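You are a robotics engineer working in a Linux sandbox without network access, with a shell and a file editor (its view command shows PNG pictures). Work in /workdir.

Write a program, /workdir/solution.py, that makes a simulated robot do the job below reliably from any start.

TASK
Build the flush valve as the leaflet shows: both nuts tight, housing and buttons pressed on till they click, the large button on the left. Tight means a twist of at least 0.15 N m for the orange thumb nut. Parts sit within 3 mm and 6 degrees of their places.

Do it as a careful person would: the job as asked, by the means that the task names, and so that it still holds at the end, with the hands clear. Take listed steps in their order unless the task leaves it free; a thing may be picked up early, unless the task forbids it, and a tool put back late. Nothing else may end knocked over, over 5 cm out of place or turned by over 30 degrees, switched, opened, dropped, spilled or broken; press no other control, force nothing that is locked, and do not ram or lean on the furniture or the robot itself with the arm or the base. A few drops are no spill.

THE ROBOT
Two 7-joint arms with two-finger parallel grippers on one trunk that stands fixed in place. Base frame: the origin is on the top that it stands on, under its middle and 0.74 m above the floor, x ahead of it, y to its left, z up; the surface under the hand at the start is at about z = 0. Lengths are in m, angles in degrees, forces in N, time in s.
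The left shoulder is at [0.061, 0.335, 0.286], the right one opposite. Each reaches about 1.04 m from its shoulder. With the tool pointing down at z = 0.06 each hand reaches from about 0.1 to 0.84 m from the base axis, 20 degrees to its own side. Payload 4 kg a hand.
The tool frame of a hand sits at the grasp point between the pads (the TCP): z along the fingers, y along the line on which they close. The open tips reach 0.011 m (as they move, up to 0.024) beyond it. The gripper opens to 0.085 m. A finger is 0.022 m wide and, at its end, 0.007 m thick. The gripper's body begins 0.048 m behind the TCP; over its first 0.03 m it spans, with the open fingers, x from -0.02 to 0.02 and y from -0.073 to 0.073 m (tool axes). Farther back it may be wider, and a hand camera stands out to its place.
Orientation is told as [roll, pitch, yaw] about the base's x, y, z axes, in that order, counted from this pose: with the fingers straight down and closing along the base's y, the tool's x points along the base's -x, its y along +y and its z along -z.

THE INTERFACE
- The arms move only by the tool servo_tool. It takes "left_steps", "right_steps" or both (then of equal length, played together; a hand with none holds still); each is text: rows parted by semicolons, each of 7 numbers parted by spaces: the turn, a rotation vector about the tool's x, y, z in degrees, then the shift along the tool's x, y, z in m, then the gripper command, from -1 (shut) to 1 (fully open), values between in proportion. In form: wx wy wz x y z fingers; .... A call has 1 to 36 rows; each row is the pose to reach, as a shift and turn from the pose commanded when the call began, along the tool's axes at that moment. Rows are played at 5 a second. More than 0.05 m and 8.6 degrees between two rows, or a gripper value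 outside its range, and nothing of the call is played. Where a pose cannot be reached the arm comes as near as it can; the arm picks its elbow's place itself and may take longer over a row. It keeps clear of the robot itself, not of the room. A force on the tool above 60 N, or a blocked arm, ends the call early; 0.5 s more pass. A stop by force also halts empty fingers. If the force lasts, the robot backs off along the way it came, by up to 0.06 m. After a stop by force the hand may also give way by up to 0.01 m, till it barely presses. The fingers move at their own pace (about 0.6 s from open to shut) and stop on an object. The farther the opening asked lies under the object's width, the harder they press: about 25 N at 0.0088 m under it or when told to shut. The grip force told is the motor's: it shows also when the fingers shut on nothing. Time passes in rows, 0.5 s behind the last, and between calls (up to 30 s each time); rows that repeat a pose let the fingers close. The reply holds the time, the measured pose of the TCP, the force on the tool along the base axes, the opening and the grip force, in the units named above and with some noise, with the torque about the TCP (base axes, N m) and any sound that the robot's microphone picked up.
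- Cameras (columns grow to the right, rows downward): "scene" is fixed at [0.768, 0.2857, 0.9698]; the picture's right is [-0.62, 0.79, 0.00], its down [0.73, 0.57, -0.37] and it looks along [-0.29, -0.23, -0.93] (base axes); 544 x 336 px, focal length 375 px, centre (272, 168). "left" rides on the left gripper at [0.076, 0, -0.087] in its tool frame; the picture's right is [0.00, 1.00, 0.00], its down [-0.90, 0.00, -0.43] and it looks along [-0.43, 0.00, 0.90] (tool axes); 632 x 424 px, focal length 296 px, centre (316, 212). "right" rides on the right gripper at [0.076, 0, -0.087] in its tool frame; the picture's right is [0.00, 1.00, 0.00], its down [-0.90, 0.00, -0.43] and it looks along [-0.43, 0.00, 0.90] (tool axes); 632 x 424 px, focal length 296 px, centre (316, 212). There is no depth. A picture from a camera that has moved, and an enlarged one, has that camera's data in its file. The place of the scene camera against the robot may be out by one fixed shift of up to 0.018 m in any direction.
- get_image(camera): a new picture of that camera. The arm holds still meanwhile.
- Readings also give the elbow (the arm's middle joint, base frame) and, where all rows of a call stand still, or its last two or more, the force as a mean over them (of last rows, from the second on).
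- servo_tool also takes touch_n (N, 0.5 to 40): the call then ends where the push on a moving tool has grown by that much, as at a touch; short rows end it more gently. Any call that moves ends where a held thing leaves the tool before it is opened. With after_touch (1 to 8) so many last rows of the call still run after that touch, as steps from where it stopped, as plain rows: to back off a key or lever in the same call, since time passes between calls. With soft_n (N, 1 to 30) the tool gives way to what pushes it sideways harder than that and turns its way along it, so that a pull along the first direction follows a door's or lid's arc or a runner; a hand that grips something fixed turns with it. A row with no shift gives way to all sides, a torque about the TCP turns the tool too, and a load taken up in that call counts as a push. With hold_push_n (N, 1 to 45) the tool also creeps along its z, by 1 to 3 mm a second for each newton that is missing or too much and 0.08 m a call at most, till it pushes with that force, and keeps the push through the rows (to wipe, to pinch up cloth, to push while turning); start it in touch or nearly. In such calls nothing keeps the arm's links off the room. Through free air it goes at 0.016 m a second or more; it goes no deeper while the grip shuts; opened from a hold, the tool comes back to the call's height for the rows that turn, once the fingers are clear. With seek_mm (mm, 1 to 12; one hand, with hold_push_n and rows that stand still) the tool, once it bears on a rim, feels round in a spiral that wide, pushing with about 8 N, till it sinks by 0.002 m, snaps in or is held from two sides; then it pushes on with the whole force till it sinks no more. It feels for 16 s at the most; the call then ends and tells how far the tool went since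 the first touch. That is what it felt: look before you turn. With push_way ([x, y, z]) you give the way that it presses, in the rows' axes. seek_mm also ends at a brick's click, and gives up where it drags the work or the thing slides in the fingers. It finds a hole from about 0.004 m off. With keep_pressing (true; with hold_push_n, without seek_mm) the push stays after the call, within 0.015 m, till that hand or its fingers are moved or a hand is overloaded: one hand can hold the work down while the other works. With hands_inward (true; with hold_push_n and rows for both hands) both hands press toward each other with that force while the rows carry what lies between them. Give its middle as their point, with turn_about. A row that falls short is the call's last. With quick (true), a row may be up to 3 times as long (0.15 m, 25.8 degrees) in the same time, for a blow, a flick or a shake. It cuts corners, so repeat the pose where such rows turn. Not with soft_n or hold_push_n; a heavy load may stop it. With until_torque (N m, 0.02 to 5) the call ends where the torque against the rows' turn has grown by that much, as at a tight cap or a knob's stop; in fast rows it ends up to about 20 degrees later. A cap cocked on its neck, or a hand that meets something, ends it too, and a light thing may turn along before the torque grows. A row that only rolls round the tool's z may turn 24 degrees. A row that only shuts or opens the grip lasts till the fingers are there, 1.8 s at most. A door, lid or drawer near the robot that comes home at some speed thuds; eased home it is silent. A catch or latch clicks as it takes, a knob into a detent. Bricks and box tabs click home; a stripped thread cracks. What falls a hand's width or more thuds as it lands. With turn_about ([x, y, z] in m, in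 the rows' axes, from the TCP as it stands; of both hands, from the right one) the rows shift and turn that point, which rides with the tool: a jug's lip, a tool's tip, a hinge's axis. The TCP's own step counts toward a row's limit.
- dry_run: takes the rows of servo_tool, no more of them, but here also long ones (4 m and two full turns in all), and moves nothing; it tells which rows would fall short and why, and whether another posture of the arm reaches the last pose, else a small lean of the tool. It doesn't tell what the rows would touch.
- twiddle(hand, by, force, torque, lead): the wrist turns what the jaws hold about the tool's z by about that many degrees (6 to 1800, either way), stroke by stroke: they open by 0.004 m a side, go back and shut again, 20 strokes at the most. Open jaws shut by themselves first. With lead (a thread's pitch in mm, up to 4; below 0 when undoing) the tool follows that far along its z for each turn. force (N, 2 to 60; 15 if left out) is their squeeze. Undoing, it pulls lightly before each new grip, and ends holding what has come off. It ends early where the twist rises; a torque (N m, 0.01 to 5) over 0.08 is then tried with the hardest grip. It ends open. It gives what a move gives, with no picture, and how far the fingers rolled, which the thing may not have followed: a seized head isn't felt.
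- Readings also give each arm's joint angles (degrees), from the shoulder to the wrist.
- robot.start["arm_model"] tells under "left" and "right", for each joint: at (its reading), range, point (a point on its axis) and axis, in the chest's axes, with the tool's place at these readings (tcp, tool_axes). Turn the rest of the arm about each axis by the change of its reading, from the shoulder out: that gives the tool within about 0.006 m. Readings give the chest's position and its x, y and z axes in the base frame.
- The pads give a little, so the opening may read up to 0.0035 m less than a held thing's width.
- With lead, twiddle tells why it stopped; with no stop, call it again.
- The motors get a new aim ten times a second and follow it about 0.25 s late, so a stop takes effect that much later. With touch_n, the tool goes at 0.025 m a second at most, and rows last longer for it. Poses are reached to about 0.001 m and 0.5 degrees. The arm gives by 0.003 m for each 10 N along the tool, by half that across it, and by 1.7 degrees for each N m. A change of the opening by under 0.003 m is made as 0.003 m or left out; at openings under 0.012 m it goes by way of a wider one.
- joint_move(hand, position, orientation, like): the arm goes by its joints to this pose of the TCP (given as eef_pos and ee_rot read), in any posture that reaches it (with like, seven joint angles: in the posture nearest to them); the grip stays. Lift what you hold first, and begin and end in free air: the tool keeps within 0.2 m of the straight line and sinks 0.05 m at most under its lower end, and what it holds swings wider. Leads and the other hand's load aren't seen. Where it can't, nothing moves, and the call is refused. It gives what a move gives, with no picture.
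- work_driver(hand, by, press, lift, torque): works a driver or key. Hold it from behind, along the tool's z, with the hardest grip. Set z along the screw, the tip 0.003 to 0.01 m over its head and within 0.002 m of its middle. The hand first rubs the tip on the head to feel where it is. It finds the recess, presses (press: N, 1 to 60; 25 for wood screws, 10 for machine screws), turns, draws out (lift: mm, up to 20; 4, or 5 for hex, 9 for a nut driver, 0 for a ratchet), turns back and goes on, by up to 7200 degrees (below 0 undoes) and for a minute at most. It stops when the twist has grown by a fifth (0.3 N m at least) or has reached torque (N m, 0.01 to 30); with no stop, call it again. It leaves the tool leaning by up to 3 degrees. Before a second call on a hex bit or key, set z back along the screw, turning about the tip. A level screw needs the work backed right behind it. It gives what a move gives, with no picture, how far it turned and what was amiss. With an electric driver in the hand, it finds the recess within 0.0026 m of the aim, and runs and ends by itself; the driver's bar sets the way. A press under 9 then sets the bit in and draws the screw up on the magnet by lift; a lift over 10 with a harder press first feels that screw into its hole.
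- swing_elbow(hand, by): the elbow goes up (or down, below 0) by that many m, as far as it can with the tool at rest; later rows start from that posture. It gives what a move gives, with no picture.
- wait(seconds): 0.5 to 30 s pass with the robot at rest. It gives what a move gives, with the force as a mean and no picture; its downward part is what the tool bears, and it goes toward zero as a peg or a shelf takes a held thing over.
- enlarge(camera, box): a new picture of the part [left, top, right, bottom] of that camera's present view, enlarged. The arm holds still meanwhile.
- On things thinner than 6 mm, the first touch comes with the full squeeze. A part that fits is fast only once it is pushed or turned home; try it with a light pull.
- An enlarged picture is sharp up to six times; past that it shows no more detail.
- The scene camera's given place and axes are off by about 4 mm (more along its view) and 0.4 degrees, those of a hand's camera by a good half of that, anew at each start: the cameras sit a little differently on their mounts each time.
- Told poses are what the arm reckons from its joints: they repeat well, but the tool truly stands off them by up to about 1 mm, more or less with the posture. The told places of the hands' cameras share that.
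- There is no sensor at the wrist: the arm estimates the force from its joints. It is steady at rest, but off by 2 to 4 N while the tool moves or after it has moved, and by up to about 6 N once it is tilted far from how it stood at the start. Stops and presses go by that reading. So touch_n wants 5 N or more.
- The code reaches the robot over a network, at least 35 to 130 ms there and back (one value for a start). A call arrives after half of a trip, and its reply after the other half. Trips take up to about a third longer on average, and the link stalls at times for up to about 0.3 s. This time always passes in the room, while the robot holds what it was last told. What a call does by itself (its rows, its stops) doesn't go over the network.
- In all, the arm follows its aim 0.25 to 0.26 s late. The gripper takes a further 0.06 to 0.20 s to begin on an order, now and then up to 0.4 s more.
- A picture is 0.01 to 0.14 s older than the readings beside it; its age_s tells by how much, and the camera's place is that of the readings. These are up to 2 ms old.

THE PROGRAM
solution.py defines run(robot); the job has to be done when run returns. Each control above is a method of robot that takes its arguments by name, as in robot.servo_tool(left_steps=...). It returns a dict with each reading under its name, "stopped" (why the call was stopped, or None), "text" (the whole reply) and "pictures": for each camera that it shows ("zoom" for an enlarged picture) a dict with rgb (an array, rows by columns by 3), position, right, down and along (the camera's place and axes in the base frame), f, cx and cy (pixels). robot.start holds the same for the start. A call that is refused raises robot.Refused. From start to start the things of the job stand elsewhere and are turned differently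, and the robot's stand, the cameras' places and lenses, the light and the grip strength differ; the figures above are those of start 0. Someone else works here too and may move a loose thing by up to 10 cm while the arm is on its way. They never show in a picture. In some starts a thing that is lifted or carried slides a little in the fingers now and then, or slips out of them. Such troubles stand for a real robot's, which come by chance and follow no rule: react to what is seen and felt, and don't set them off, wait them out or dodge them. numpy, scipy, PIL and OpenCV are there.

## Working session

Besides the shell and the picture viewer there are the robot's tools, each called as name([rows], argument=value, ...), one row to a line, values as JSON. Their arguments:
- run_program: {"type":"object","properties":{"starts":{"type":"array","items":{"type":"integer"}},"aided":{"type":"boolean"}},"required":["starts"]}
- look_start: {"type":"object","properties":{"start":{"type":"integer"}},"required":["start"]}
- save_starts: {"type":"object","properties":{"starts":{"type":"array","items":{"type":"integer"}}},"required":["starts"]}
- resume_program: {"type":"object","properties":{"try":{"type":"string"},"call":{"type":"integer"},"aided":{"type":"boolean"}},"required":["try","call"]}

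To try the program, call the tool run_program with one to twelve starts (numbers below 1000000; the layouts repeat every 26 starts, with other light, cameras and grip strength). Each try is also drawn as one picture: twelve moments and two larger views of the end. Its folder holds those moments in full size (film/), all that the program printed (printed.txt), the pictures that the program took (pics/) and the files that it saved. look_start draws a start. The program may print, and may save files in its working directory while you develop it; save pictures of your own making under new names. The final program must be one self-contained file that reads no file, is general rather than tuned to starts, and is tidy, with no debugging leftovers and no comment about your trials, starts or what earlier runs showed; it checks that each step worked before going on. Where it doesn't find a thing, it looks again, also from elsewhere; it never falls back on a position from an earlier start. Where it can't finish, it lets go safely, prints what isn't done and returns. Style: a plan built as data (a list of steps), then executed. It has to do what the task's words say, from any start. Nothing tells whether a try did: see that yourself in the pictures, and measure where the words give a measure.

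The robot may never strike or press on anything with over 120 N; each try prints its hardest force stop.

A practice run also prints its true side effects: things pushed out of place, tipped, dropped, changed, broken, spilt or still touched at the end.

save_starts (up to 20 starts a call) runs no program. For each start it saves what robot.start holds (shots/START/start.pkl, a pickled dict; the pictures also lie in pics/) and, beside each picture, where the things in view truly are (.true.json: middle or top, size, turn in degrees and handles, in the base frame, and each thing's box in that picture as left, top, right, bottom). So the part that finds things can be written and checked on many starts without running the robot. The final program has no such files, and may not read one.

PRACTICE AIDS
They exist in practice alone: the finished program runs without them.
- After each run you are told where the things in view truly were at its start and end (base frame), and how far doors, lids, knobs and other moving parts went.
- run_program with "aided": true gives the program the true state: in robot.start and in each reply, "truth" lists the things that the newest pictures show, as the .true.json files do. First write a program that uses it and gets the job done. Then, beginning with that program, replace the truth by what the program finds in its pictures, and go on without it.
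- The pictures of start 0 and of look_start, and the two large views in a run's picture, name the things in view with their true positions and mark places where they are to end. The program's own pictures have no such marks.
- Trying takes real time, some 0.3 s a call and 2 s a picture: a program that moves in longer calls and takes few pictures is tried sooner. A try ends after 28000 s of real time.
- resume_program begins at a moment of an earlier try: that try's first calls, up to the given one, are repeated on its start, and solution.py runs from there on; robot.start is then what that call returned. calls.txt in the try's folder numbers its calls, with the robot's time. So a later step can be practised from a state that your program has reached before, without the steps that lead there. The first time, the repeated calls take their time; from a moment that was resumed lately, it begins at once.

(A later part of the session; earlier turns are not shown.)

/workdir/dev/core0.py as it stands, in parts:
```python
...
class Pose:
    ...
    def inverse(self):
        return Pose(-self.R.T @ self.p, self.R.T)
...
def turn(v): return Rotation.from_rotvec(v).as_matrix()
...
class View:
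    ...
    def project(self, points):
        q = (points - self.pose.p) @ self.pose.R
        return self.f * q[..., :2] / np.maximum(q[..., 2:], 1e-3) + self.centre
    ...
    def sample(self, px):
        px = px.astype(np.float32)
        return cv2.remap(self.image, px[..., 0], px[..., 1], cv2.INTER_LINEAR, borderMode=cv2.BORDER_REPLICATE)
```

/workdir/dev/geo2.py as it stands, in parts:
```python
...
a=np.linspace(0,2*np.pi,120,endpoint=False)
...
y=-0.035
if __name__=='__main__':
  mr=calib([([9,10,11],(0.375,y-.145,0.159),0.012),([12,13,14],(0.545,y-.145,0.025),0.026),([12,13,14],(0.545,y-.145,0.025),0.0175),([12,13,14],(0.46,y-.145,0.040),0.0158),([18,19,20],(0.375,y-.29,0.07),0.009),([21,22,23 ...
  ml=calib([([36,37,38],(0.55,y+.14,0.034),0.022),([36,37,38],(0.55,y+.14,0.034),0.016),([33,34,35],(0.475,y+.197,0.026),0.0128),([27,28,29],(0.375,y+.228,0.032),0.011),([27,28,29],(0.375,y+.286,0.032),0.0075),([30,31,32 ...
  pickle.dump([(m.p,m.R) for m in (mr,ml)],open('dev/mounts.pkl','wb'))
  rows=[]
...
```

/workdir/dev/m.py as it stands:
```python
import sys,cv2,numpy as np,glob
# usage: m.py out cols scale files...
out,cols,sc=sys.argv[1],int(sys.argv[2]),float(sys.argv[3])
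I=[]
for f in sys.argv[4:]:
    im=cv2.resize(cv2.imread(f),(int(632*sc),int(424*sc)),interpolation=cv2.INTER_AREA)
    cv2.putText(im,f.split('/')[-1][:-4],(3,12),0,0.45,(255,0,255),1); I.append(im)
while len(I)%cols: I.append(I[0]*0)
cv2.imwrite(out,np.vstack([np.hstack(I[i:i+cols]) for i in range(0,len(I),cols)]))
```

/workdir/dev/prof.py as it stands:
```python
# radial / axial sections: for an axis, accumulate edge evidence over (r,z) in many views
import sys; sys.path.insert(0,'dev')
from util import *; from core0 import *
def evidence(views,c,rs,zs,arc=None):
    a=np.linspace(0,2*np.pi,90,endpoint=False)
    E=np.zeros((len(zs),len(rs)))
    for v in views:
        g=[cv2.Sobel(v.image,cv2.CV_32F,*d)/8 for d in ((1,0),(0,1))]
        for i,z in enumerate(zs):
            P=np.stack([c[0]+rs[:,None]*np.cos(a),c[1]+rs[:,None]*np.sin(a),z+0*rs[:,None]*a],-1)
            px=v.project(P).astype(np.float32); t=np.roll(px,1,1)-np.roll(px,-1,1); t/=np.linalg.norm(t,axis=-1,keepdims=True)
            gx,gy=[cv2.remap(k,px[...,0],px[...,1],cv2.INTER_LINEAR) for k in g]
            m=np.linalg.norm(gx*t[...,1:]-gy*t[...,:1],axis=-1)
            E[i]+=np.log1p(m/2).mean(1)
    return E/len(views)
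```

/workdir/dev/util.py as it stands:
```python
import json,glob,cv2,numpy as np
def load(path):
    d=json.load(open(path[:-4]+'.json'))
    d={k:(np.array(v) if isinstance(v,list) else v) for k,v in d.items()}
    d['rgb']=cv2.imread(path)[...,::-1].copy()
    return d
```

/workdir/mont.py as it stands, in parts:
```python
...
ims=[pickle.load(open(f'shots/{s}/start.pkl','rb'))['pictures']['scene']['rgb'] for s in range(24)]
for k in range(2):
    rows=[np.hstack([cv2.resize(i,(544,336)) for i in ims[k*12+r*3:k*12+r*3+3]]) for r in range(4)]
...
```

```bash
cd /workdir; cat > dev/geo3.py <<'E'
import sys; sys.path.insert(0,'dev')
from geo2 import *
mr,ml=[Pose(*m) for m in pickle.load(open('dev/mounts.pkl','rb'))]
def rect(v,c,u,w,hu,hw,res):
    U,W=np.meshgrid(np.arange(-hu,hu,res),np.arange(-hw,hw,res))
    P=np.array(c)+MM*(U[...,None]*u+W[...,None]*w); px=v.project(P).astype(np.float32)
    im=cv2.remap(v.rgb,px[...,0],px[...,1],cv2.INTER_CUBIC)
    return im
def radial(i,m,c,r1):
    v=View(PIC[i],m); rs=np.arange(1,r1,0.05)*MM
    P=np.stack([c[0]+rs[:,None]*np.cos(a),c[1]+rs[:,None]*np.sin(a),c[2]+0*rs[:,None]*a],-1)
    im=v.sample(v.project(P)); g=np.median(np.linalg.norm(im[4:]-im[:-4],axis=-1),1)
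    from scipy.signal import find_peaks
    k=find_peaks(g,prominence=0.5)[0]; k=sorted(sorted(k,key=lambda j:-g[j])[:4])
    return [(round(rs[j+2]*1e3,2).item(),round(g[j].item())) for j in k]
if __name__=='__main__':
  for name,m,ids,c,r1 in [('seal',mr,[12,14],(.545,y-.145,.025),30),('blue',mr,[12,14],(.46,y-.145,.04),30),('green',ml,[36,37],(.55,y+.14,.034),25),('yel',mr,[21,22],(.505,y-.262,.026),20),('yelh',mr,[21,23],(.56,y-.262,.026),8),('blkh',ml,[30,32],(.56,y+.275,.026),8),('boss',ml,[30,32],(.505,y+.275,.042),22),('lip',mr,[3,4],(.46,y,.056),20),('body',mr,[3,4],(.46,y,.049),38),('slv',mr,[18,19],(.375,y-.29,.07),12),('tube',mr,[9,10],(.375,y-.145,.159),18),('nut',ml,[33,34],(.475,y+.197,.026),16),('small',ml,[27,28],(.375,y+.286,.032),10),('big',ml,[27,28],(.375,y+.228,.032),14)]:
    print(name,[radial(i,m,c,r1) for i in ids])
  out=[]
  for i,m,c in [(10,mr,(.375,y-.145,.145)),(7,mr,(.46,y-.055,.170)),(16,mr,(.375,y-.145,.035)),(4,mr,(.46,y,.045))]:
    v=View(PIC[i],m); im=rect(v,c,np.array([0,1,0]),np.array([0,0,-1]),40 if i in(16,4) else 20,25,0.1)
    h,w=im.shape[:2]
    for k in range(-40,41,5):
        cv2.line(im,(w//2+k*10,0),(w//2+k*10,h if k in(0,) else 12),(255,0,255)); cv2.line(im,(0,h//2+k*10),(w if k%10==0 else 12,h//2+k*10),(255,0,255))
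        cv2.putText(im,str(round(c[2]*1000-k)),(12,h//2+k*10),0,0.4,(255,255,0))
    out.append(im)
  v=View(PIC[25],ml); im=rect(v,(.38,y+.15,.038),np.array([0,1,0]),np.array([1,0,0]),40,25,0.1)
  for k in range(-40,41,5): cv2.line(im,(400+k*10,240),(400+k*10,260),(255,0,255)); cv2.line(im,(390,250+k*10),(410,250+k*10),(255,0,255))
  cv2.imwrite('pics/a.png',np.vstack([np.hstack(out[:3]),np.hstack([out[3],im])])[...,::-1])
E
python3 dev/geo3.py
```

```text
seal [[(16.6, 12), (17.25, 12), (25.5, 12), (25.95, 11)], [(16.75, 7), (17.75, 7), (24.75, 6), (25.8, 6)]]
blue [[(2.45, 2), (14.9, 17), (15.3, 22), (26.55, 11)], [(14.7, 9), (15.6, 17), (26.25, 12), (27.15, 6)]]
green [[(14.65, 5), (15.55, 26), (20.8, 11), (21.25, 17)], [(15.05, 14), (15.75, 14), (21.0, 6), (21.5, 15)]]
yel [[(3.25, 1), (4.45, 1), (11.95, 2), (15.4, 33)], [(3.5, 1), (9.2, 2), (11.8, 3), (15.25, 32)]]
yelh [[(4.8, 39)], [(2.75, 2), (4.75, 37)]]
blkh [[(4.9, 29)], [(4.85, 15)]]
boss [[(15.55, 16), (16.05, 20), (18.45, 11), (18.6, 12)], [(15.1, 12), (15.95, 13), (17.9, 6), (18.65, 7)]]
lip [[(12.85, 5), (13.65, 13), (13.9, 13), (15.9, 5)], [(13.1, 14), (13.65, 21), (15.25, 3), (15.9, 7)]]
body [[(13.05, 8), (13.95, 8), (15.9, 5), (33.3, 6)], [(14.0, 7), (16.4, 5), (33.3, 9), (34.05, 5)]]
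slv [[(4.8, 17), (4.95, 17), (8.45, 9), (8.7, 9)], [(4.35, 32), (4.75, 25), (8.65, 14), (8.8, 13)]]
tube [[(9.05, 2), (11.35, 31), (11.7, 24), (12.4, 9)], [(3.2, 2), (9.0, 3), (11.55, 78), (12.6, 30)]]
nut [[(1.55, 3), (4.05, 42), (4.25, 38), (12.65, 18)], [(3.95, 19), (4.4, 28), (12.55, 13), (12.75, 15)]]
small [[(7.15, 6), (8.05, 4), (8.5, 3)], [(6.7, 6), (7.45, 10)]]
big [[(10.25, 16)], [(10.2, 18), (10.35, 17)]]
```

View /workdir/pics/a.png

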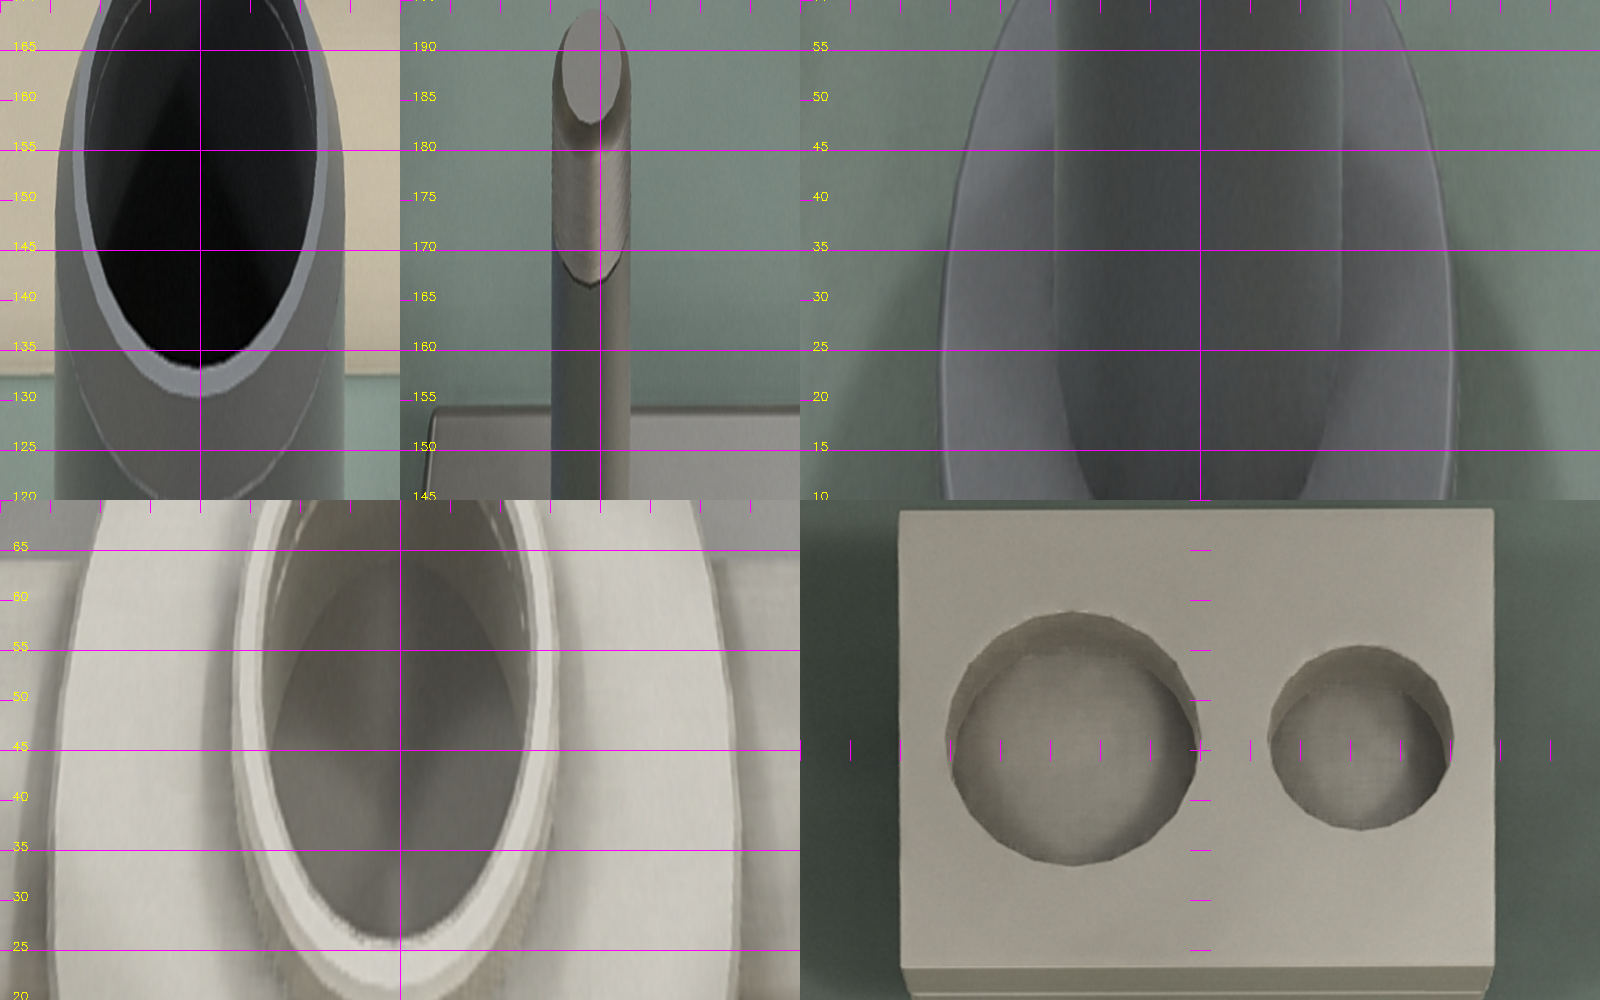

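```bash
cd /workdir; cat > dev/hand0.py <<'E'
R0=np.diag([-1.,1,-1])
def tool(p,yaw,pitch=0): return Pose(p,turn([0,0,np.radians(yaw)])@turn([0,np.radians(pitch),0])@R0)
def reach(w): return 0.011+np.sqrt(0.05715**2-(0.0371-(0.085-w)/2)**2)-0.0435
class Hand:
    def __init__(s,robot,n):
        s.r,s.n=robot,n; s.g=1; s.read(robot.start)
        j7=robot.start[n+'_joint angles'][6]
        s.yaw=0 if (j7>0)==(n=='left') else 360
        y=robot.start[n+'_ee_rot'][2]
        if abs(y)>20: s.yaw=y%360
    def read(s,r):
        n=s.n; s.last=r
        s.pose=Pose(r[n+'_eef_pos'],Rotation.from_euler('xyz',r[n+'_ee_rot'],degrees=True).as_matrix()@R0)
        s.F=np.array(r[n+'_wrist_force']); s.w=r[n+'_grip_width']
        return r
    def log(s,t):
        r=s.last;n=s.n
        print(f"{r['time']:.1f} {t}",r[n+'_eef_pos'],r[n+'_ee_rot'],'F',r[n+'_wrist_force'],'T',r[n+'_wrist_torque'],s.w,r[n+'_grasp_force'],r['stopped'] or '',{k:v for k,v in r.items() if k not in('text','stopped','truth','pictures','time') and not k.startswith(('left','right','chest'))})
    def rows(s,poses,**kw):
        inv=s.pose.inverse(); rows=[]
        for q in poses:
            d=inv@q; rows.append(' '.join(f'{v:.5f}' for v in [*Rotation.from_matrix(d.R).as_rotvec(degrees=True),*d.p,s.g]))
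        return s.read(s.r.servo_tool(**{s.n+'_steps':';'.join(rows)},**kw))
    def go(s,p,yaw=None,step=0.04,**kw):
        yaw=s.yaw if yaw is None else yaw; p=np.array(p,float)
        if abs(yaw-s.yaw)>170: s.go((p+s.pose.p)/2,(yaw+s.yaw)/2)
        n=int(min(36,max(1,np.ceil(np.linalg.norm(p-s.pose.p)/step),np.ceil(abs(yaw-s.yaw)/7.5))))
        r=s.rows([tool(s.pose.p+(p-s.pose.p)*k/n,s.yaw+(yaw-s.yaw)*k/n) for k in range(1,n+1)],**kw); s.yaw=yaw
        return r
    def settle(s,p,yaw=None):
        e=[]
        for k in range(5):
            s.go(p,yaw); e.append(np.round((s.pose.p-p)*1e3,1).tolist())
            if np.linalg.norm((s.pose.p-p)[:2])<0.00022: break
        print('  settle',e)
    def grip(s,w):
        s.g=float(np.clip(w/0.0425-1,-1,1)); s.read(s.r.servo_tool(**{s.n+'_steps':f'0 0 0 0 0 0 {s.g}'}))
    def down(s,z,touch=8,step=0.004):
        return s.go([*s.pose.p[:2],z],step=step,touch_n=touch)
def truth(robot,H,*names):
    for t in robot.get_image(camera=H.n).get('truth',[]):
        if any(n in t['name'] for n in names): print('   TRUE',{k:v for k,v in t.items() if k not in('box',)})
def pick(H,xy,ztip,w,yaw,safe=0.30):
    H.go([*H.pose.p[:2],safe]); H.g=min(1,(w+0.022)/0.0425-1)
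    H.go([*xy,safe],yaw); z=ztip+reach(w)
    H.settle(np.array([*xy,z+0.03])); H.settle(np.array([*xy,z])); H.grip(0); H.log('gripped')
    H.go([*xy,z+0.03],step=0.01); H.log('lifted')
    return z
E
cat dev/core0.py dev/hand0.py > solution.py; cat >> solution.py <<'E'
def put(robot,H,xy,yaw,zentry,zend,w,name,safe,touch=8):
    H.go([*H.pose.p[:2],safe]); H.go([*xy,safe],yaw); H.settle(np.array([*xy,zentry+0.004])); truth(robot,H,name)
    H.down(zend,touch); H.log('down'); H.grip(w+0.008); H.log('open')
    H.go([*xy,H.pose.p[2]+0.02],step=0.01); H.g=min(1,H.g+0.3); H.go([*xy,max(0.25,H.pose.p[2]+0.02)]); H.log('up'); truth(robot,H,name)
def run(robot):
    L=Hand(robot,'left');R=Hand(robot,'right'); y=-0.035; S=(0.46,y)
    L.go([0.45,0.40,0.33],180)
    z=pick(R,(0.545,y-.145),0.0165,0.052,270); off=z-0.018
    put(robot,R,S,225,0.056+off,0.045+off,0.052,'seal',0.25)
    z=pick(R,(0.375,y-.145),0.125,0.029,270); off=z-0.010
    put(robot,R,S,270,0.056+off,0.030+off,0.029,'tube',0.36)
    z=pick(R,(0.46,y-.145),0.026,0.054,270); off=z-0.010
    put(robot,R,S,270,0.19+off,0.148,0.054,'blue',0.27)
    z=pick(R,(0.505,y-.262),0.0165,0.044,180); off=z-0.018
    put(robot,R,S,270,0.19+off,0.148,0.044,'yellow',0.26)
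    for sy,dy in ((-.225,0.055),(-.29,-0.055)):
        z=pick(R,(0.375,y+sy),0.048,0.018,270); off=z-0.010
        put(robot,R,(0.46,y+dy),270,0.19+off,0.10+off,0.018,'sleeve',0.30)
    R.go([0.45,-0.40,0.33],180)
    z=pick(L,(0.55,y+.14),0.024,0.044,90); off=z-0.010
    put(robot,L,S,90,0.19+off,0.146,0.044,'green',0.27)
    z=pick(L,(0.505,y+.275),0.0165,0.044,180); off=z-0.018
    put(robot,L,S,90,0.19+off,0.16+off,0.044,'black',0.26)
E
```

```text
(no output)
```

run_program(starts=[1], aided=true)

```text
start 1: the program crashed; ended at 70 s after 65 calls; force stops 3, the hardest at 72 N; side effects: fv base is still touched; picture: runs/010_start1/film.png
truly, at the start (base frame, m): red valve seal middle [0.545, -0.18, 0.022], turned 90.0 degrees; grey overflow tube middle [0.375, -0.18, 0.085], turned 90.0 degrees; large blue float middle [0.46, -0.18, 0.025], turned 90.0 degrees; small green float middle [0.55, 0.105, 0.022], turned 90.0 degrees; yellow guide bridge middle [0.505, -0.297, 0.022], turned 180.0 degrees; black top bridge middle [0.505, 0.24, 0.03], turned 180.0 degrees; white spacer sleeve middle [0.375, -0.26, 0.04], turned 90.0 degrees; white spacer sleeve middle [0.375, -0.325, 0.04], turned 90.0 degrees; orange thumb nut middle [0.475, 0.1, 0.018], turned 90.0 degrees; orange thumb nut middle [0.475, 0.162, 0.018], turned 90.0 degrees; white button housing middle [0.38, 0.115, 0.024], turned 90.0 degrees; large chrome button middle [0.375, 0.193, 0.021], turned 90.0 degrees; small chrome button middle [0.375, 0.251, 0.021], turned 90.0 degrees; valve seat middle [0.46, -0.035, 0.099], turned 90.0 degrees; flush valve kit board middle [0.46, -0.035, 0.012], turned 90.0 degrees; valve leaflet middle [0.178, 0.03, 0.133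], turned 86.0 degrees
truly, at the end (base frame, m): red valve seal middle [0.456, -0.036, 0.053], turned 43.0 degrees; grey overflow tube middle [0.456, -0.037, 0.114], turned 89.0 degrees; large blue float middle [0.46, -0.18, 0.025], turned 90.0 degrees; small green float middle [0.55, 0.105, 0.022], turned 90.0 degrees; yellow guide bridge middle [0.505, -0.297, 0.022], turned 180.0 degrees; black top bridge middle [0.505, 0.24, 0.03], turned 180.0 degrees; orange thumb nut middle [0.475, 0.1, 0.018], turned 90.0 degrees; orange thumb nut middle [0.475, 0.162, 0.018], turned 90.0 degrees; white button housing middle [0.38, 0.115, 0.024], turned 90.0 degrees; large chrome button middle [0.375, 0.193, 0.021], turned 90.0 degrees; small chrome button middle [0.375, 0.251, 0.021], turned 90.0 degrees; valve seat middle [0.456, -0.037, 0.099], turned 87.0 degrees; flush valve kit board middle [0.46, -0.035, 0.012], turned 90.0 degrees; valve leaflet middle [0.178, 0.03, 0.133], turned 86.0 degrees; orange towel middle [0.258, 0.419, 0.023], its own corners [[0.282, 0.464, 0.003], [0.149, 0.535, 0.011], [0.145, 0.469, 0.025], [0.395, 0.408, 0.003]], 26% lying open; teal work t-shirt middle [0.239, -0.494, 0.046], its own corners (two of the hem, then the upper outer ends) [[0.196, -0.592, 0.002], [0.214, -0.56, 0.001], [0.279, -0.59, 0.031], [0.264, -0.59, 0.004]], the middle of its top edge [0.261, -0.435, 0.079], 12% lying open
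 -0.2, -90.0] F [0.5, -1.0, -2.1] T [0.2, -0.14, -0.08] 0.0289 29.8  {}
  settle [[0.4, -0.1, -0.0], [0.5, -0.3, 0.3], [-0.7, 0.5, -0.4], [-0.1, -0.4, 0.5], [-0.1, -0.3, 0.1]]
   TRUE {'name': 'grey overflow tube', 'centre': [0.46, -0.037, 0.135], 'size': [0.052, 0.052, 0.149], 'yaw': 90.0, 'tilt': 1, 'foot_top_z': [0.061, 0.21]}
58.1 down [0.4597, -0.0344, 0.1829] [0.1, -0.1, -90.1] F [-1.4, -0.6, 1.1] T [0.01, -0.17, 0.12] 0.0289 30.0 stopped in row 7 (right hand): the force on the tool changed by as much as was asked; the commanded pose now lies on the row's line, as far along as the tool got {'stopped in row 7 (right hand)': "the force on the tool changed by as much as was asked; the commanded pose now lies on the row's line, as far along as the tool got"}
59.1 open [0.4598, -0.0353, 0.1828] [0.1, -0.1, -90.1] F [-1.1, -0.4, 0.3] T [0.02, -0.19, 0.09] 0.0369 0.0  {}
61.2 up [0.4591, -0.0347, 0.2502] [0.1, -0.1, -90.1] F [-0.1, 1.1, -2.0] T [-0.16, -0.19, 0.12] 0.0502 0.0  {}
   TRUE {'name': 'grey overflow tube', 'centre': [0.451, -0.033, 0.117], 'size': [0.052, 0.052, 0.149], 'yaw': 88.0, 'tilt': 8, 'foot_top_z': [0.038, 0.195]}
  settle [[6.0, 8.9, 21.7], [5.4, 8.2, 20.9], [4.4, -5.4, 7.0], [4.6, -4.4, 6.2], [8.5, 7.0, 16.9]]
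Traceback (most recent call last):
  File "solution.py", line 92, in run
    z=pick(R,(0.46,y-.145),0.026,0.054,270); off=z-0.010
  File "solution.py", line 78, in pick
    H.settle(np.array([*xy,z+0.03])); H.settle(np.array([*xy,z])); H.grip(0); H.log('gripped')
                                      ~~~~~~~~^^^^^^^^^^^^^^^^^^^
  File "solution.py", line 65, in settle
    s.go(p,yaw); e.append(np.round((s.pose.p-p)*1e3,1).tolist())
    ~~~~^^^^^^^
  File "solution.py", line 60, in go
    r=s.rows([tool(s.pose.p+(p-s.pose.p)*k/n,s.yaw+(yaw-s.yaw)*k/n) for k in range(1,n+1)],**kw); s.yaw=yaw
  File "solution.py", line 55, in rows
    return s.read(s.r.servo_tool(**{s.n+'_steps':';'.join(rows)},**kw))
                  ~~~~~~~~~~~~~~^^^^^^^^^^^^^^^^^^^^^^^^^^^^^^^^^^^^^^
Refused: row 1 steps farther than a row can; nothing moved
```

```bash
cd /workdir; cut -c1-260 runs/010_start1/printed.txt | sed "s/'//g; s/, /,/g"
```

```text
  settle [[1.0,-0.2,0.2],[-0.1,0.3,-0.2],[-0.2,0.4,-0.2],[0.2,-1.1,-0.8],[0.0,0.5,1.1]]
  settle [[0.3,0.1,-0.4],[-0.5,0.0,-0.2],[0.6,0.2,-0.2],[-0.7,-0.1,0.9],[0.5,-0.1,-0.4]]
20.2 gripped [0.5452,-0.1801,0.0374] [-0.3,0.3,-90.1] F [-1.2,-0.5,3.2] T [-0.11,-0.22,0.02] 0.0277 28.9  {}
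21.3 lifted [0.5453,-0.1795,0.067] [0.2,-0.2,-90.1] F [-1.0,-0.1,-1.7] T [-0.03,-0.23,-0.01] 0.0277 28.7  {}
  settle [[-0.1,0.9,0.5],[0.5,-0.1,0.3],[0.3,-0.7,0.4],[0.2,-0.7,0.4],[0.2,-0.2,0.4]]
   TRUE {name: red valve seal,centre: [0.46,-0.035,0.064],size: [0.052,0.052,0.007],yaw: 45.0,tilt: 1,foot_top_z: [0.06,0.068]}
30.4 down [0.4597,-0.0351,0.0796] [0.0,0.4,-134.9] F [-0.3,-0.7,-1.7] T [0.05,-0.05,0.0] 0.0277 28.3 stopped in row 3 (right hand): the force on the tool changed by as much as was asked; the commanded pose now lies on the rows line,as far along as th
31.6 open [0.4593,-0.0344,0.0795] [0.0,0.4,-134.8] F [-0.1,-0.5,-2.0] T [0.03,0.0,0.02] 0.0604 0.0  {}
34.3 up [0.459,-0.0345,0.2502] [0.2,0.1,-135.4] F [-1.0,-0.8,-1.4] T [0.08,-0.25,-0.16] 0.0733 0.0  {}
   TRUE {name: red valve seal,centre: [0.459,-0.035,0.057],size: [0.052,0.052,0.007],yaw: 46.0,tilt: 8,foot_top_z: [0.049,0.066]}
  settle [[0.4,-0.2,-0.4],[-0.4,-0.2,1.1],[-0.2,-0.1,-0.4],[-0.3,0.0,-0.4],[1.2,0.1,0.9]]
  settle [[-1.1,0.2,-1.0],[0.0,-0.6,0.8],[1.0,1.1,-1.0],[-0.2,-1.2,1.0],[-0.6,0.8,-0.7]]
47.0 gripped [0.3747,-0.1791,0.1481] [-0.1,0.2,-90.0] F [0.0,1.4,-0.9] T [-0.36,-0.18,0.0] 0.0289 29.9  {}
48.3 lifted [0.3751,-0.1799,0.1793] [0.1,-0.2,-90.0] F [0.5,-1.0,-2.1] T [0.2,-0.14,-0.08] 0.0289 29.8  {}
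  settle [[0.4,-0.1,-0.0],[0.5,-0.3,0.3],[-0.7,0.5,-0.4],[-0.1,-0.4,0.5],[-0.1,-0.3,0.1]]
   TRUE {name: grey overflow tube,centre: [0.46,-0.037,0.135],size: [0.052,0.052,0.149],yaw: 90.0,tilt: 1,foot_top_z: [0.061,0.21]}
58.1 down [0.4597,-0.0344,0.1829] [0.1,-0.1,-90.1] F [-1.4,-0.6,1.1] T [0.01,-0.17,0.12] 0.0289 30.0 stopped in row 7 (right hand): the force on the tool changed by as much as was asked; the commanded pose now lies on the rows line,as far along as th
59.1 open [0.4598,-0.0353,0.1828] [0.1,-0.1,-90.1] F [-1.1,-0.4,0.3] T [0.02,-0.19,0.09] 0.0369 0.0  {}
61.2 up [0.4591,-0.0347,0.2502] [0.1,-0.1,-90.1] F [-0.1,1.1,-2.0] T [-0.16,-0.19,0.12] 0.0502 0.0  {}
   TRUE {name: grey overflow tube,centre: [0.451,-0.033,0.117],size: [0.052,0.052,0.149],yaw: 88.0,tilt: 8,foot_top_z: [0.038,0.195]}
  settle [[6.0,8.9,21.7],[5.4,8.2,20.9],[4.4,-5.4,7.0],[4.6,-4.4,6.2],[8.5,7.0,16.9]]
Traceback (most recent call last):
  File "solution.py",line 92,in run
    z=pick(R,(0.46,y-.145),0.026,0.054,270); off=z-0.010
  File "solution.py",line 78,in pick
    H.settle(np.array([*xy,z+0.03])); H.settle(np.array([*xy,z])); H.grip(0); H.log(gripped)
                                      ~~~~~~~~^^^^^^^^^^^^^^^^^^^
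  File "solution.py",line 65,in settle
    s.go(p,yaw); e.append(np.round((s.pose.p-p)*1e3,1).tolist())
    ~~~~^^^^^^^
  File "solution.py",line 60,in go
    r=s.rows([tool(s.pose.p+(p-s.pose.p)*k/n,s.yaw+(yaw-s.yaw)*k/n) for k in range(1,n+1)],**kw); s.yaw=yaw
  File "solution.py",line 55,in rows
    return s.read(s.r.servo_tool(**{s.n+_steps:;.join(rows)},**kw))
                  ~~~~~~~~~~~~~~^^^^^^^^^^^^^^^^^^^^^^^^^^^^^^^^^^^^^^
Refused: row 1 steps farther than a row can; nothing moved
```

```bash
cd /workdir; cat dev/core0.py dev/hand0.py > solution.py; cat >> solution.py <<'E'
def run(robot):
    L=Hand(robot,'left');R=Hand(robot,'right'); y=-0.035; S=(0.46,y)
    L.go([0.45,0.40,0.33],180); R.go([0.5,-0.2,0.25],270)
    def ser(name,f,dz=0):
        P=[];A=[];Fo=[]
        for k in range(10):
            R.read(f()); P.append(R.pose.p-[0.5,-0.2,0.25]); A.append(R.last['right_ee_rot']);Fo.append(R.F)
        print(name); print(np.round(np.array(P).T*1e3,1)); print(np.array(A).T[:2]); print(np.array(Fo).T[2])
    ser('wait',lambda:robot.wait(seconds=0.5))
    ser('zero',lambda:robot.servo_tool(right_steps='0 0 0 0 0 0 1'))
    ser('zero x5',lambda:robot.servo_tool(right_steps=';'.join(['0 0 0 0 0 0 1']*5)))
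    ser('z1',lambda:robot.servo_tool(right_steps='0 0 0 0 0 0.001 1'))
    ser('z5 touch',lambda:robot.servo_tool(right_steps='0 0 0 0 0 0.005 1',touch_n=8))
    ser('z-5+still',lambda:robot.servo_tool(right_steps=';'.join(['0 0 0 0 0 -0.005 1']*5)))
    xy=(0.545,y-.145); R.g=0.072/0.0425-1; z=0.0185+reach(0.051)
    R.go([*xy,0.10],180);R.go([*xy,0.10],90); R.go([*xy,z],step=0.02); R.log('at')
    R.grip(0.050); R.log('grip'); R.go([*xy,0.1],step=0.01); R.log('lift'); truth(robot,R,'seal'); robot.enlarge(camera='right',box=[190,170,442,340])
    R.go([*xy,0.25],180); R.go([*xy,0.1],90); truth(robot,R,'seal')
    R.grip(0.047); R.log('grip'); robot.enlarge(camera='right',box=[190,170,442,340])
E
```

```text
(no output)
```

run_program(starts=[1], aided=true)

```text
start 1: the program ran to its end; ended at 93 s after 75 calls; force stops 0; side effects: none; picture: runs/011_start1/film.png
truly, at the start (base frame, m): red valve seal middle [0.545, -0.18, 0.022], turned 90.0 degrees; grey overflow tube middle [0.375, -0.18, 0.085], turned 90.0 degrees; large blue float middle [0.46, -0.18, 0.025], turned 90.0 degrees; small green float middle [0.55, 0.105, 0.022], turned 90.0 degrees; yellow guide bridge middle [0.505, -0.297, 0.022], turned 180.0 degrees; black top bridge middle [0.505, 0.24, 0.03], turned 180.0 degrees; white spacer sleeve middle [0.375, -0.26, 0.04], turned 90.0 degrees; white spacer sleeve middle [0.375, -0.325, 0.04], turned 90.0 degrees; orange thumb nut middle [0.475, 0.1, 0.018], turned 90.0 degrees; orange thumb nut middle [0.475, 0.162, 0.018], turned 90.0 degrees; white button housing middle [0.38, 0.115, 0.024], turned 90.0 degrees; large chrome button middle [0.375, 0.193, 0.021], turned 90.0 degrees; small chrome button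 middle [0.375, 0.251, 0.021], turned 90.0 degrees; valve seat middle [0.46, -0.035, 0.099], turned 90.0 degrees; flush valve kit board middle [0.46, -0.035, 0.012], turned 90.0 degrees; valve leaflet middle [0.178, 0.03, 0.133], turned 86.0 degrees
truly, at the end (base frame, m): red valve seal middle [0.546, -0.18, 0.022], turned 89.0 degrees; grey overflow tube middle [0.375, -0.18, 0.085], turned 90.0 degrees; large blue float middle [0.46, -0.18, 0.025], turned 90.0 degrees; small green float middle [0.55, 0.105, 0.022], turned 90.0 degrees; yellow guide bridge middle [0.505, -0.297, 0.022], turned 180.0 degrees; black top bridge middle [0.505, 0.24, 0.03], turned 180.0 degrees; orange thumb nut middle [0.475, 0.1, 0.018], turned 90.0 degrees; orange thumb nut middle [0.475, 0.162, 0.018], turned 90.0 degrees; white button housing middle [0.38, 0.115, 0.024], turned 90.0 degrees; large chrome button middle [0.375, 0.193, 0.021], turned 90.0 degrees; small chrome button middle [0.375, 0.251, 0.021], turned 90.0 degrees; valve seat middle [0.46, -0.035, 0.099], turned 90.0 degrees; flush valve kit board middle [0.46, -0.035, 0.012], turned 90.0 degrees; orange towel middle [0.258, 0.419, 0.023], its own corners [[0.282, 0.464, 0.003], [0.149, 0.535, 0.011], [0.145, 0.469, 0.025], [0.395, 0.408, 0.003]], 26% lying open; valve leaflet middle [0.178, 0.03, 0.133], turned 86.0 degrees; teal work t-shirt middle [0.239, -0.494, 0.046], its own corners (two of the hem, then the upper outer ends) [[0.196, -0.592, 0.002], [0.214, -0.56, 0.001], [0.279, -0.59, 0.031], [0.264, -0.59, 0.004]], the middle of its top edge [0.261, -0.435, 0.079], 12% lying open
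-0.1 -0.1]]
[-1.8 -1.8 -1.9 -1.9 -1.9 -1.9 -1.8 -1.9 -1.9 -1.9]
zero
[[-0.5 -0.5 -0.5 -0.5 -0.5 -0.5 -0.5 -0.5 -0.5 -0.5]
 [ 0.5  0.5  0.5  0.5  0.5  0.5  0.5  0.5  0.5  0.5]
 [ 0.5  0.4  0.4  0.4  0.4  0.5  0.5  0.5  0.5  0.5]]
[[-0.1 -0.1 -0.1 -0.1 -0.1 -0.1 -0.1 -0.1 -0.1 -0.1]
 [-0.1 -0.1 -0.1 -0.1 -0.1 -0.1 -0.1 -0.1 -0.1 -0.1]]
[-1.9 -1.9 -1.9 -2.  -1.9 -1.9 -1.9 -1.9 -2.  -1.9]
zero x5
[[-0.5 -0.5 -0.5 -0.5 -0.5 -0.5 -0.5 -0.5 -0.5 -0.5]
 [ 0.5  0.5  0.5  0.5  0.5  0.5  0.5  0.5  0.5  0.5]
 [ 0.4  0.4  0.5  0.5  0.5  0.4  0.5  0.5  0.5  0.4]]
[[-0.1 -0.1 -0.1 -0.1 -0.1 -0.1 -0.1 -0.1 -0.1 -0.1]
 [-0.1 -0.1 -0.1 -0.1 -0.1 -0.1 -0.1 -0.1 -0.1 -0.1]]
[-2.  -2.  -2.  -2.  -1.9 -2.  -2.  -1.9 -1.9 -2. ]
z1
[[-0.5 -0.5  0.5  0.7  0.5  0.6  0.5  0.3  0.2  0.4]
 [ 0.3  0.5  0.5  0.6  0.7  0.5  0.5  0.6  0.4  0.4]
 [-0.6 -1.7 -3.1 -3.9 -5.3 -6.1 -6.2 -7.4 -8.4 -9.6]]
[[-0.1 -0.1 -0.1 -0.1 -0.1 -0.1 -0.1 -0.1 -0.1 -0.1]
 [-0.1 -0.1 -0.1 -0.1 -0.1 -0.1 -0.1 -0.1 -0.1 -0.1]]
[-1.6 -1.2 -0.5 -0.7 -0.9 -0.2 -0.1  0.4  0.2  0. ]
z5 touch
[[  0.3  -0.1   0.    0.    0.1  -0.1  -0.1  -0.1   0.    0.1]
 [  0.2   0.3   0.5   0.4  -0.4   0.4   0.1   0.3   0.4   0.4]
 [-15.  -19.4 -24.5 -29.8 -35.  -40.1 -44.4 -49.6 -55.1 -59.7]]
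[[-0.1  0.  -0.1 -0.1 -0.1 -0.1 -0.1 -0.1 -0.1 -0.1]
 [-0.1 -0.1 -0.1 -0.1 -0.1 -0.1 -0.1 -0.1 -0.1 -0.1]]
[-0.4 -0.7 -1.3 -0.8 -0.5 -0.7 -0.2 -0.4 -0.6  0.4]
z-5+still
[[ -0.4  -0.2  -0.3   0.6   0.3  -0.1  -0.3   0.6   0.4   0.2]
 [  0.1   0.3   0.2   0.4   0.2   0.4   0.    0.3   0.   -0.2]
 [-55.  -49.6 -44.7 -39.6 -34.7 -29.9 -24.9 -19.7 -14.8  -9.6]]
[[-0.1 -0.1 -0.1 -0.1 -0.1 -0.1 -0.1 -0.1 -0.1 -0.1]
 [-0.1 -0.1 -0.1 -0.1 -0.1 -0.1 -0.1 -0.1 -0.1 -0.1]]
[-1.7 -1.8 -2.7 -1.9 -2.6 -2.6 -1.4 -1.9 -1.4 -1.9]
82.1 at [0.5454, -0.1799, 0.0398] [0.1, -0.1, 90.2] F [-0.7, -0.9, -0.8] T [0.15, -0.28, 0.04] 0.0726 0.1  {}
83.2 grip [0.5453, -0.18, 0.0398] [0.2, -0.1, 90.2] F [-0.9, -0.8, -0.8] T [0.15, -0.29, 0.03] 0.0509 1.0  {}
85.2 lift [0.5446, -0.1795, 0.1] [-0.4, 0.3, 89.7] F [-0.6, 0.4, -1.8] T [-0.2, -0.23, -0.04] 0.0505 0.1  {}
   TRUE {'name': 'red valve seal', 'centre': [0.546, -0.18, 0.022], 'size': [0.052, 0.052, 0.007], 'yaw': 89.0, 'tilt': 0, 'foot_top_z': [0.018, 0.025]}
   TRUE {'name': 'red valve seal', 'centre': [0.546, -0.18, 0.022], 'size': [0.052, 0.052, 0.007], 'yaw': 89.0, 'tilt': 0, 'foot_top_z': [0.018, 0.025]}
92.6 grip [0.5448, -0.1796, 0.0994] [0.0, -0.1, 89.6] F [-0.1, 0.7, -0.8] T [-0.07, -0.14, 0.1] 0.0471 0.0  {}
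```

```bash
cd /workdir; head -45 runs/011_start1/printed.txt; python3 dev/m.py pics/a.png 2 1 runs/011_start1/pics/*zoom.png
```

```text
wait
[[-0.5 -0.5 -0.5 -0.5 -0.5 -0.5 -0.5 -0.5 -0.5 -0.5]
 [ 0.5  0.5  0.5  0.5  0.5  0.5  0.5  0.5  0.5  0.5]
 [ 0.5  0.4  0.5  0.5  0.4  0.5  0.4  0.5  0.4  0.5]]
[[-0.1 -0.1 -0.1 -0.1 -0.1 -0.1 -0.1 -0.1 -0.1 -0.1]
 [-0.1 -0.1 -0.1 -0.1 -0.1 -0.1 -0.1 -0.1 -0.1 -0.1]]
[-1.8 -1.8 -1.9 -1.9 -1.9 -1.9 -1.8 -1.9 -1.9 -1.9]
zero
[[-0.5 -0.5 -0.5 -0.5 -0.5 -0.5 -0.5 -0.5 -0.5 -0.5]
 [ 0.5  0.5  0.5  0.5  0.5  0.5  0.5  0.5  0.5  0.5]
 [ 0.5  0.4  0.4  0.4  0.4  0.5  0.5  0.5  0.5  0.5]]
[[-0.1 -0.1 -0.1 -0.1 -0.1 -0.1 -0.1 -0.1 -0.1 -0.1]
 [-0.1 -0.1 -0.1 -0.1 -0.1 -0.1 -0.1 -0.1 -0.1 -0.1]]
[-1.9 -1.9 -1.9 -2.  -1.9 -1.9 -1.9 -1.9 -2.  -1.9]
zero x5
[[-0.5 -0.5 -0.5 -0.5 -0.5 -0.5 -0.5 -0.5 -0.5 -0.5]
 [ 0.5  0.5  0.5  0.5  0.5  0.5  0.5  0.5  0.5  0.5]
 [ 0.4  0.4  0.5  0.5  0.5  0.4  0.5  0.5  0.5  0.4]]
[[-0.1 -0.1 -0.1 -0.1 -0.1 -0.1 -0.1 -0.1 -0.1 -0.1]
 [-0.1 -0.1 -0.1 -0.1 -0.1 -0.1 -0.1 -0.1 -0.1 -0.1]]
[-2.  -2.  -2.  -2.  -1.9 -2.  -2.  -1.9 -1.9 -2. ]
z1
[[-0.5 -0.5  0.5  0.7  0.5  0.6  0.5  0.3  0.2  0.4]
 [ 0.3  0.5  0.5  0.6  0.7  0.5  0.5  0.6  0.4  0.4]
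 [-0.6 -1.7 -3.1 -3.9 -5.3 -6.1 -6.2 -7.4 -8.4 -9.6]]
[[-0.1 -0.1 -0.1 -0.1 -0.1 -0.1 -0.1 -0.1 -0.1 -0.1]
 [-0.1 -0.1 -0.1 -0.1 -0.1 -0.1 -0.1 -0.1 -0.1 -0.1]]
[-1.6 -1.2 -0.5 -0.7 -0.9 -0.2 -0.1  0.4  0.2  0. ]
z5 touch
[[  0.3  -0.1   0.    0.    0.1  -0.1  -0.1  -0.1   0.    0.1]
 [  0.2   0.3   0.5   0.4  -0.4   0.4   0.1   0.3   0.4   0.4]
 [-15.  -19.4 -24.5 -29.8 -35.  -40.1 -44.4 -49.6 -55.1 -59.7]]
[[-0.1  0.  -0.1 -0.1 -0.1 -0.1 -0.1 -0.1 -0.1 -0.1]
 [-0.1 -0.1 -0.1 -0.1 -0.1 -0.1 -0.1 -0.1 -0.1 -0.1]]
[-0.4 -0.7 -1.3 -0.8 -0.5 -0.7 -0.2 -0.4 -0.6  0.4]
z-5+still
[[ -0.4  -0.2  -0.3   0.6   0.3  -0.1  -0.3   0.6   0.4   0.2]
 [  0.1   0.3   0.2   0.4   0.2   0.4   0.    0.3   0.   -0.2]
 [-55.  -49.6 -44.7 -39.6 -34.7 -29.9 -24.9 -19.7 -14.8  -9.6]]
[[-0.1 -0.1 -0.1 -0.1 -0.1 -0.1 -0.1 -0.1 -0.1 -0.1]
 [-0.1 -0.1 -0.1 -0.1 -0.1 -0.1 -0.1 -0.1 -0.1 -0.1]]
[-1.7 -1.8 -2.7 -1.9 -2.6 -2.6 -1.4 -1.9 -1.4 -1.9]
82.1 at [0.5454, -0.1799, 0.0398] [0.1, -0.1, 90.2] F [-0.7, -0.9, -0.8] T [0.15, -0.28, 0.04] 0.0726 0.1  {}
83.2 grip [0.5453, -0.18, 0.0398] [0.2, -0.1, 90.2] F [-0.9, -0.8, -0.8] T [0.15, -0.29, 0.03] 0.0509 1.0  {}
85.2 lift [0.5446, -0.1795, 0.1] [-0.4, 0.3, 89.7] F [-0.6, 0.4, -1.8] T [-0.2, -0.23, -0.04] 0.0505 0.1  {}
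```

View /workdir/pics/a.png

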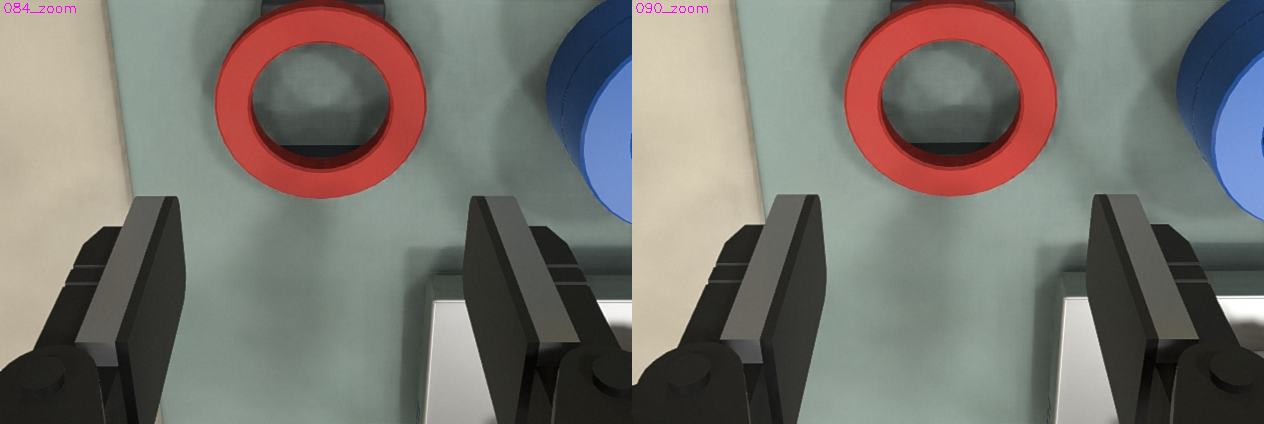

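```bash
cd /workdir; cat > dev/hm.py <<'E'
import sys; sys.path.insert(0,'dev')
from util import *
fs=sorted(glob.glob('runs/008_start1/pics/*zoom.png'))
def ony(p,u,v,y=0.3):
    d=p['right']*(u-p['cx'])/p['f']+p['down']*(v-p['cy'])/p['f']+p['along'];o=p['position'];q=o+d*(y-o[1])/d[1]-[0.5,0.3,0.26];return np.round(q[[0,2]]*1e3)
p=load(fs[0]); 
for n,u,v in [('axis',319,200),('cam',221,250),('cam',232,228),('cam',254,240),('cube',372,229),('cube',349,229),('cube',372,264),('base',282,250),('base',356,250),('block',241,285),('block',262,279),('palm',300,205)]: print(n,ony(p,u,v))
p=load(fs[2])
for n,u,v,y in [('tip',285,125,.3),('pad top',285,163,.3),('link',257,172,.3),('link',251,222,.3),('fin',278,132,.3),('fin',276,160,.3),('palm',318,194,.3),('cam',303,232,.224),('block',267,295,.23)]: print(n,ony(p,u,v,y))
E
python3 dev/hm.py
python3 - <<'E'
s=open('/workdir/dev/hand0.py').read()
s=s.replace("s.r,s.n=robot,n; s.g=1; s.read(robot.start)","s.r,s.n=robot,n; s.g=1; s.read(robot.start); s.aim=s.pose; s.g=min(1,s.w/0.0425-1)")
s=s.replace("inv=s.pose.inverse()","inv=s.aim.inverse()")
s=s.replace("""        return s.read(s.r.servo_tool(**{s.n+'_steps':';'.join(rows)},**kw))""","""        r=s.read(s.r.servo_tool(**{s.n+'_steps':';'.join(rows)},**kw)); q=poses[-1]
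        if r['stopped'] and 'as was asked' in r['stopped']: s.aim=Pose([*q.p[:2],s.pose.p[2]],q.R)
        elif r['stopped'] or np.linalg.norm(q.p-s.pose.p)>0.004: s.aim=s.pose; print('STOP',r['text'][:300]); assert not r['stopped']
        else: s.aim=Pose(q.p+0.25*(s.pose.p-q.p),turn(0.25*Rotation.from_matrix(s.pose.R@q.R.T).as_rotvec())@q.R)
        return r""")
s=s.replace("tool(s.pose.p+(p-s.pose.p)*k/n","tool(s.aim.p+(p-s.aim.p)*k/n").replace("np.linalg.norm(p-s.pose.p)/step","np.linalg.norm(p-s.aim.p)/step")
s=s.replace("for k in range(5):","for k in range(2):").replace("<0.00022","<0.0006").replace("        print('  settle',e)\n","")
s=s.replace("return s.go([*s.pose.p[:2],z]","return s.go([*s.xy,z]").replace("        e=[]\n","        e=[]; s.xy=p[:2]\n")
s=s.replace("r['stopped'] or ''","(r['stopped'] or '')[:18]").replace("if k not in('text','stopped','truth','pictures','time') and not k.startswith(('left','right','chest'))","if k not in('text','stopped','truth','pictures','time') and not k.startswith(('left','right','chest','stopped'))")
s=s.replace("def pick(H,xy,ztip,w,yaw,safe=0.30):","def pick(H,xy,ztip,w,yaw,safe=0.27,to=0):").replace("H.grip(0);","H.grip(to);")
s=s.replace("print('   TRUE',{k:v for k,v in t.items() if k not in('box',)})","print('   TRUE',*[v for k,v in t.items() if k not in('box','size')])")
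s=s.replace("    return z\n","    H.r.enlarge(camera=H.n,box=[158,130,474,342])\n    return z\n")
open('/workdir/dev/hand0.py','w').write(s)
E
cat dev/core0.py dev/hand0.py > solution.py; cat >> solution.py <<'E'
def put(robot,H,xy,yaw,zentry,zend,w,name,safe,touch=8):
    H.go([*H.pose.p[:2],safe]); H.go([*xy,safe],yaw); H.settle(np.array([*xy,zentry+0.004])); truth(robot,H,name)
    H.down(zend,touch); H.log('down'); H.grip(w+0.008); H.log('open')
    H.go([*xy,H.pose.p[2]+0.02],step=0.01); H.g=min(1,H.g+0.3); H.go([*xy,max(0.25,H.pose.p[2]+0.02)]); truth(robot,H,name,'seat')
def run(robot):
    L=Hand(robot,'left');R=Hand(robot,'right'); y=-0.035; S=(0.46,y)
    L.go([0.45,0.40,0.33],180)
    z=pick(R,(0.545,y-.145),0.0185,0.052,90,to=0.047); off=z-0.018
    put(robot,R,S,135,0.056+off,0.047+off,0.052,'seal',0.25)
    z=pick(R,(0.375,y-.145),0.125,0.029,180); off=z-0.010
    put(robot,R,S,135,0.056+off,0.030+off,0.029,'tube',0.36)
    z=pick(R,(0.46,y-.145),0.026,0.054,135); off=z-0.010
    put(robot,R,S,135,0.19+off,0.148,0.054,'blue',0.27)
    z=pick(R,(0.505,y-.262),0.0165,0.044,180); off=z-0.018
    put(robot,R,S,270,0.19+off,0.148,0.044,'yellow',0.26)
    for sy,dy in ((-.225,0.055),(-.29,-0.055)):
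        z=pick(R,(0.375,y+sy),0.048,0.018,90); off=z-0.010
        put(robot,R,(0.46,y+dy),90,0.19+off,0.10+off,0.018,'sleeve',0.30)
    R.go([0.45,-0.40,0.33],180)
    z=pick(L,(0.55,y+.14),0.024,0.044,180); off=z-0.010
    put(robot,L,S,90,0.19+off,0.146,0.044,'green',0.27)
    z=pick(L,(0.505,y+.275),0.0165,0.044,180); off=z-0.018
    put(robot,L,S,90,0.19+off,0.16+off,0.044,'black',0.26)
E
```

```text
axis [-3. 57.]
cam [ 96. 108.]
cam [85. 86.]
cam [63. 98.]
cube [-57.  87.]
cube [-34.  87.]
cube [-57. 122.]
base [ 34. 108.]
base [-41. 108.]
block [ 76. 143.]
block [ 55. 137.]
palm [16. 62.]
tip [ 31. -19.]
pad top [31. 20.]
link [60. 29.]
link [66. 80.]
fin [ 38. -12.]
fin [40. 17.]
palm [-2. 51.]
cam [11. 86.]
block [ 42. 141.]
```

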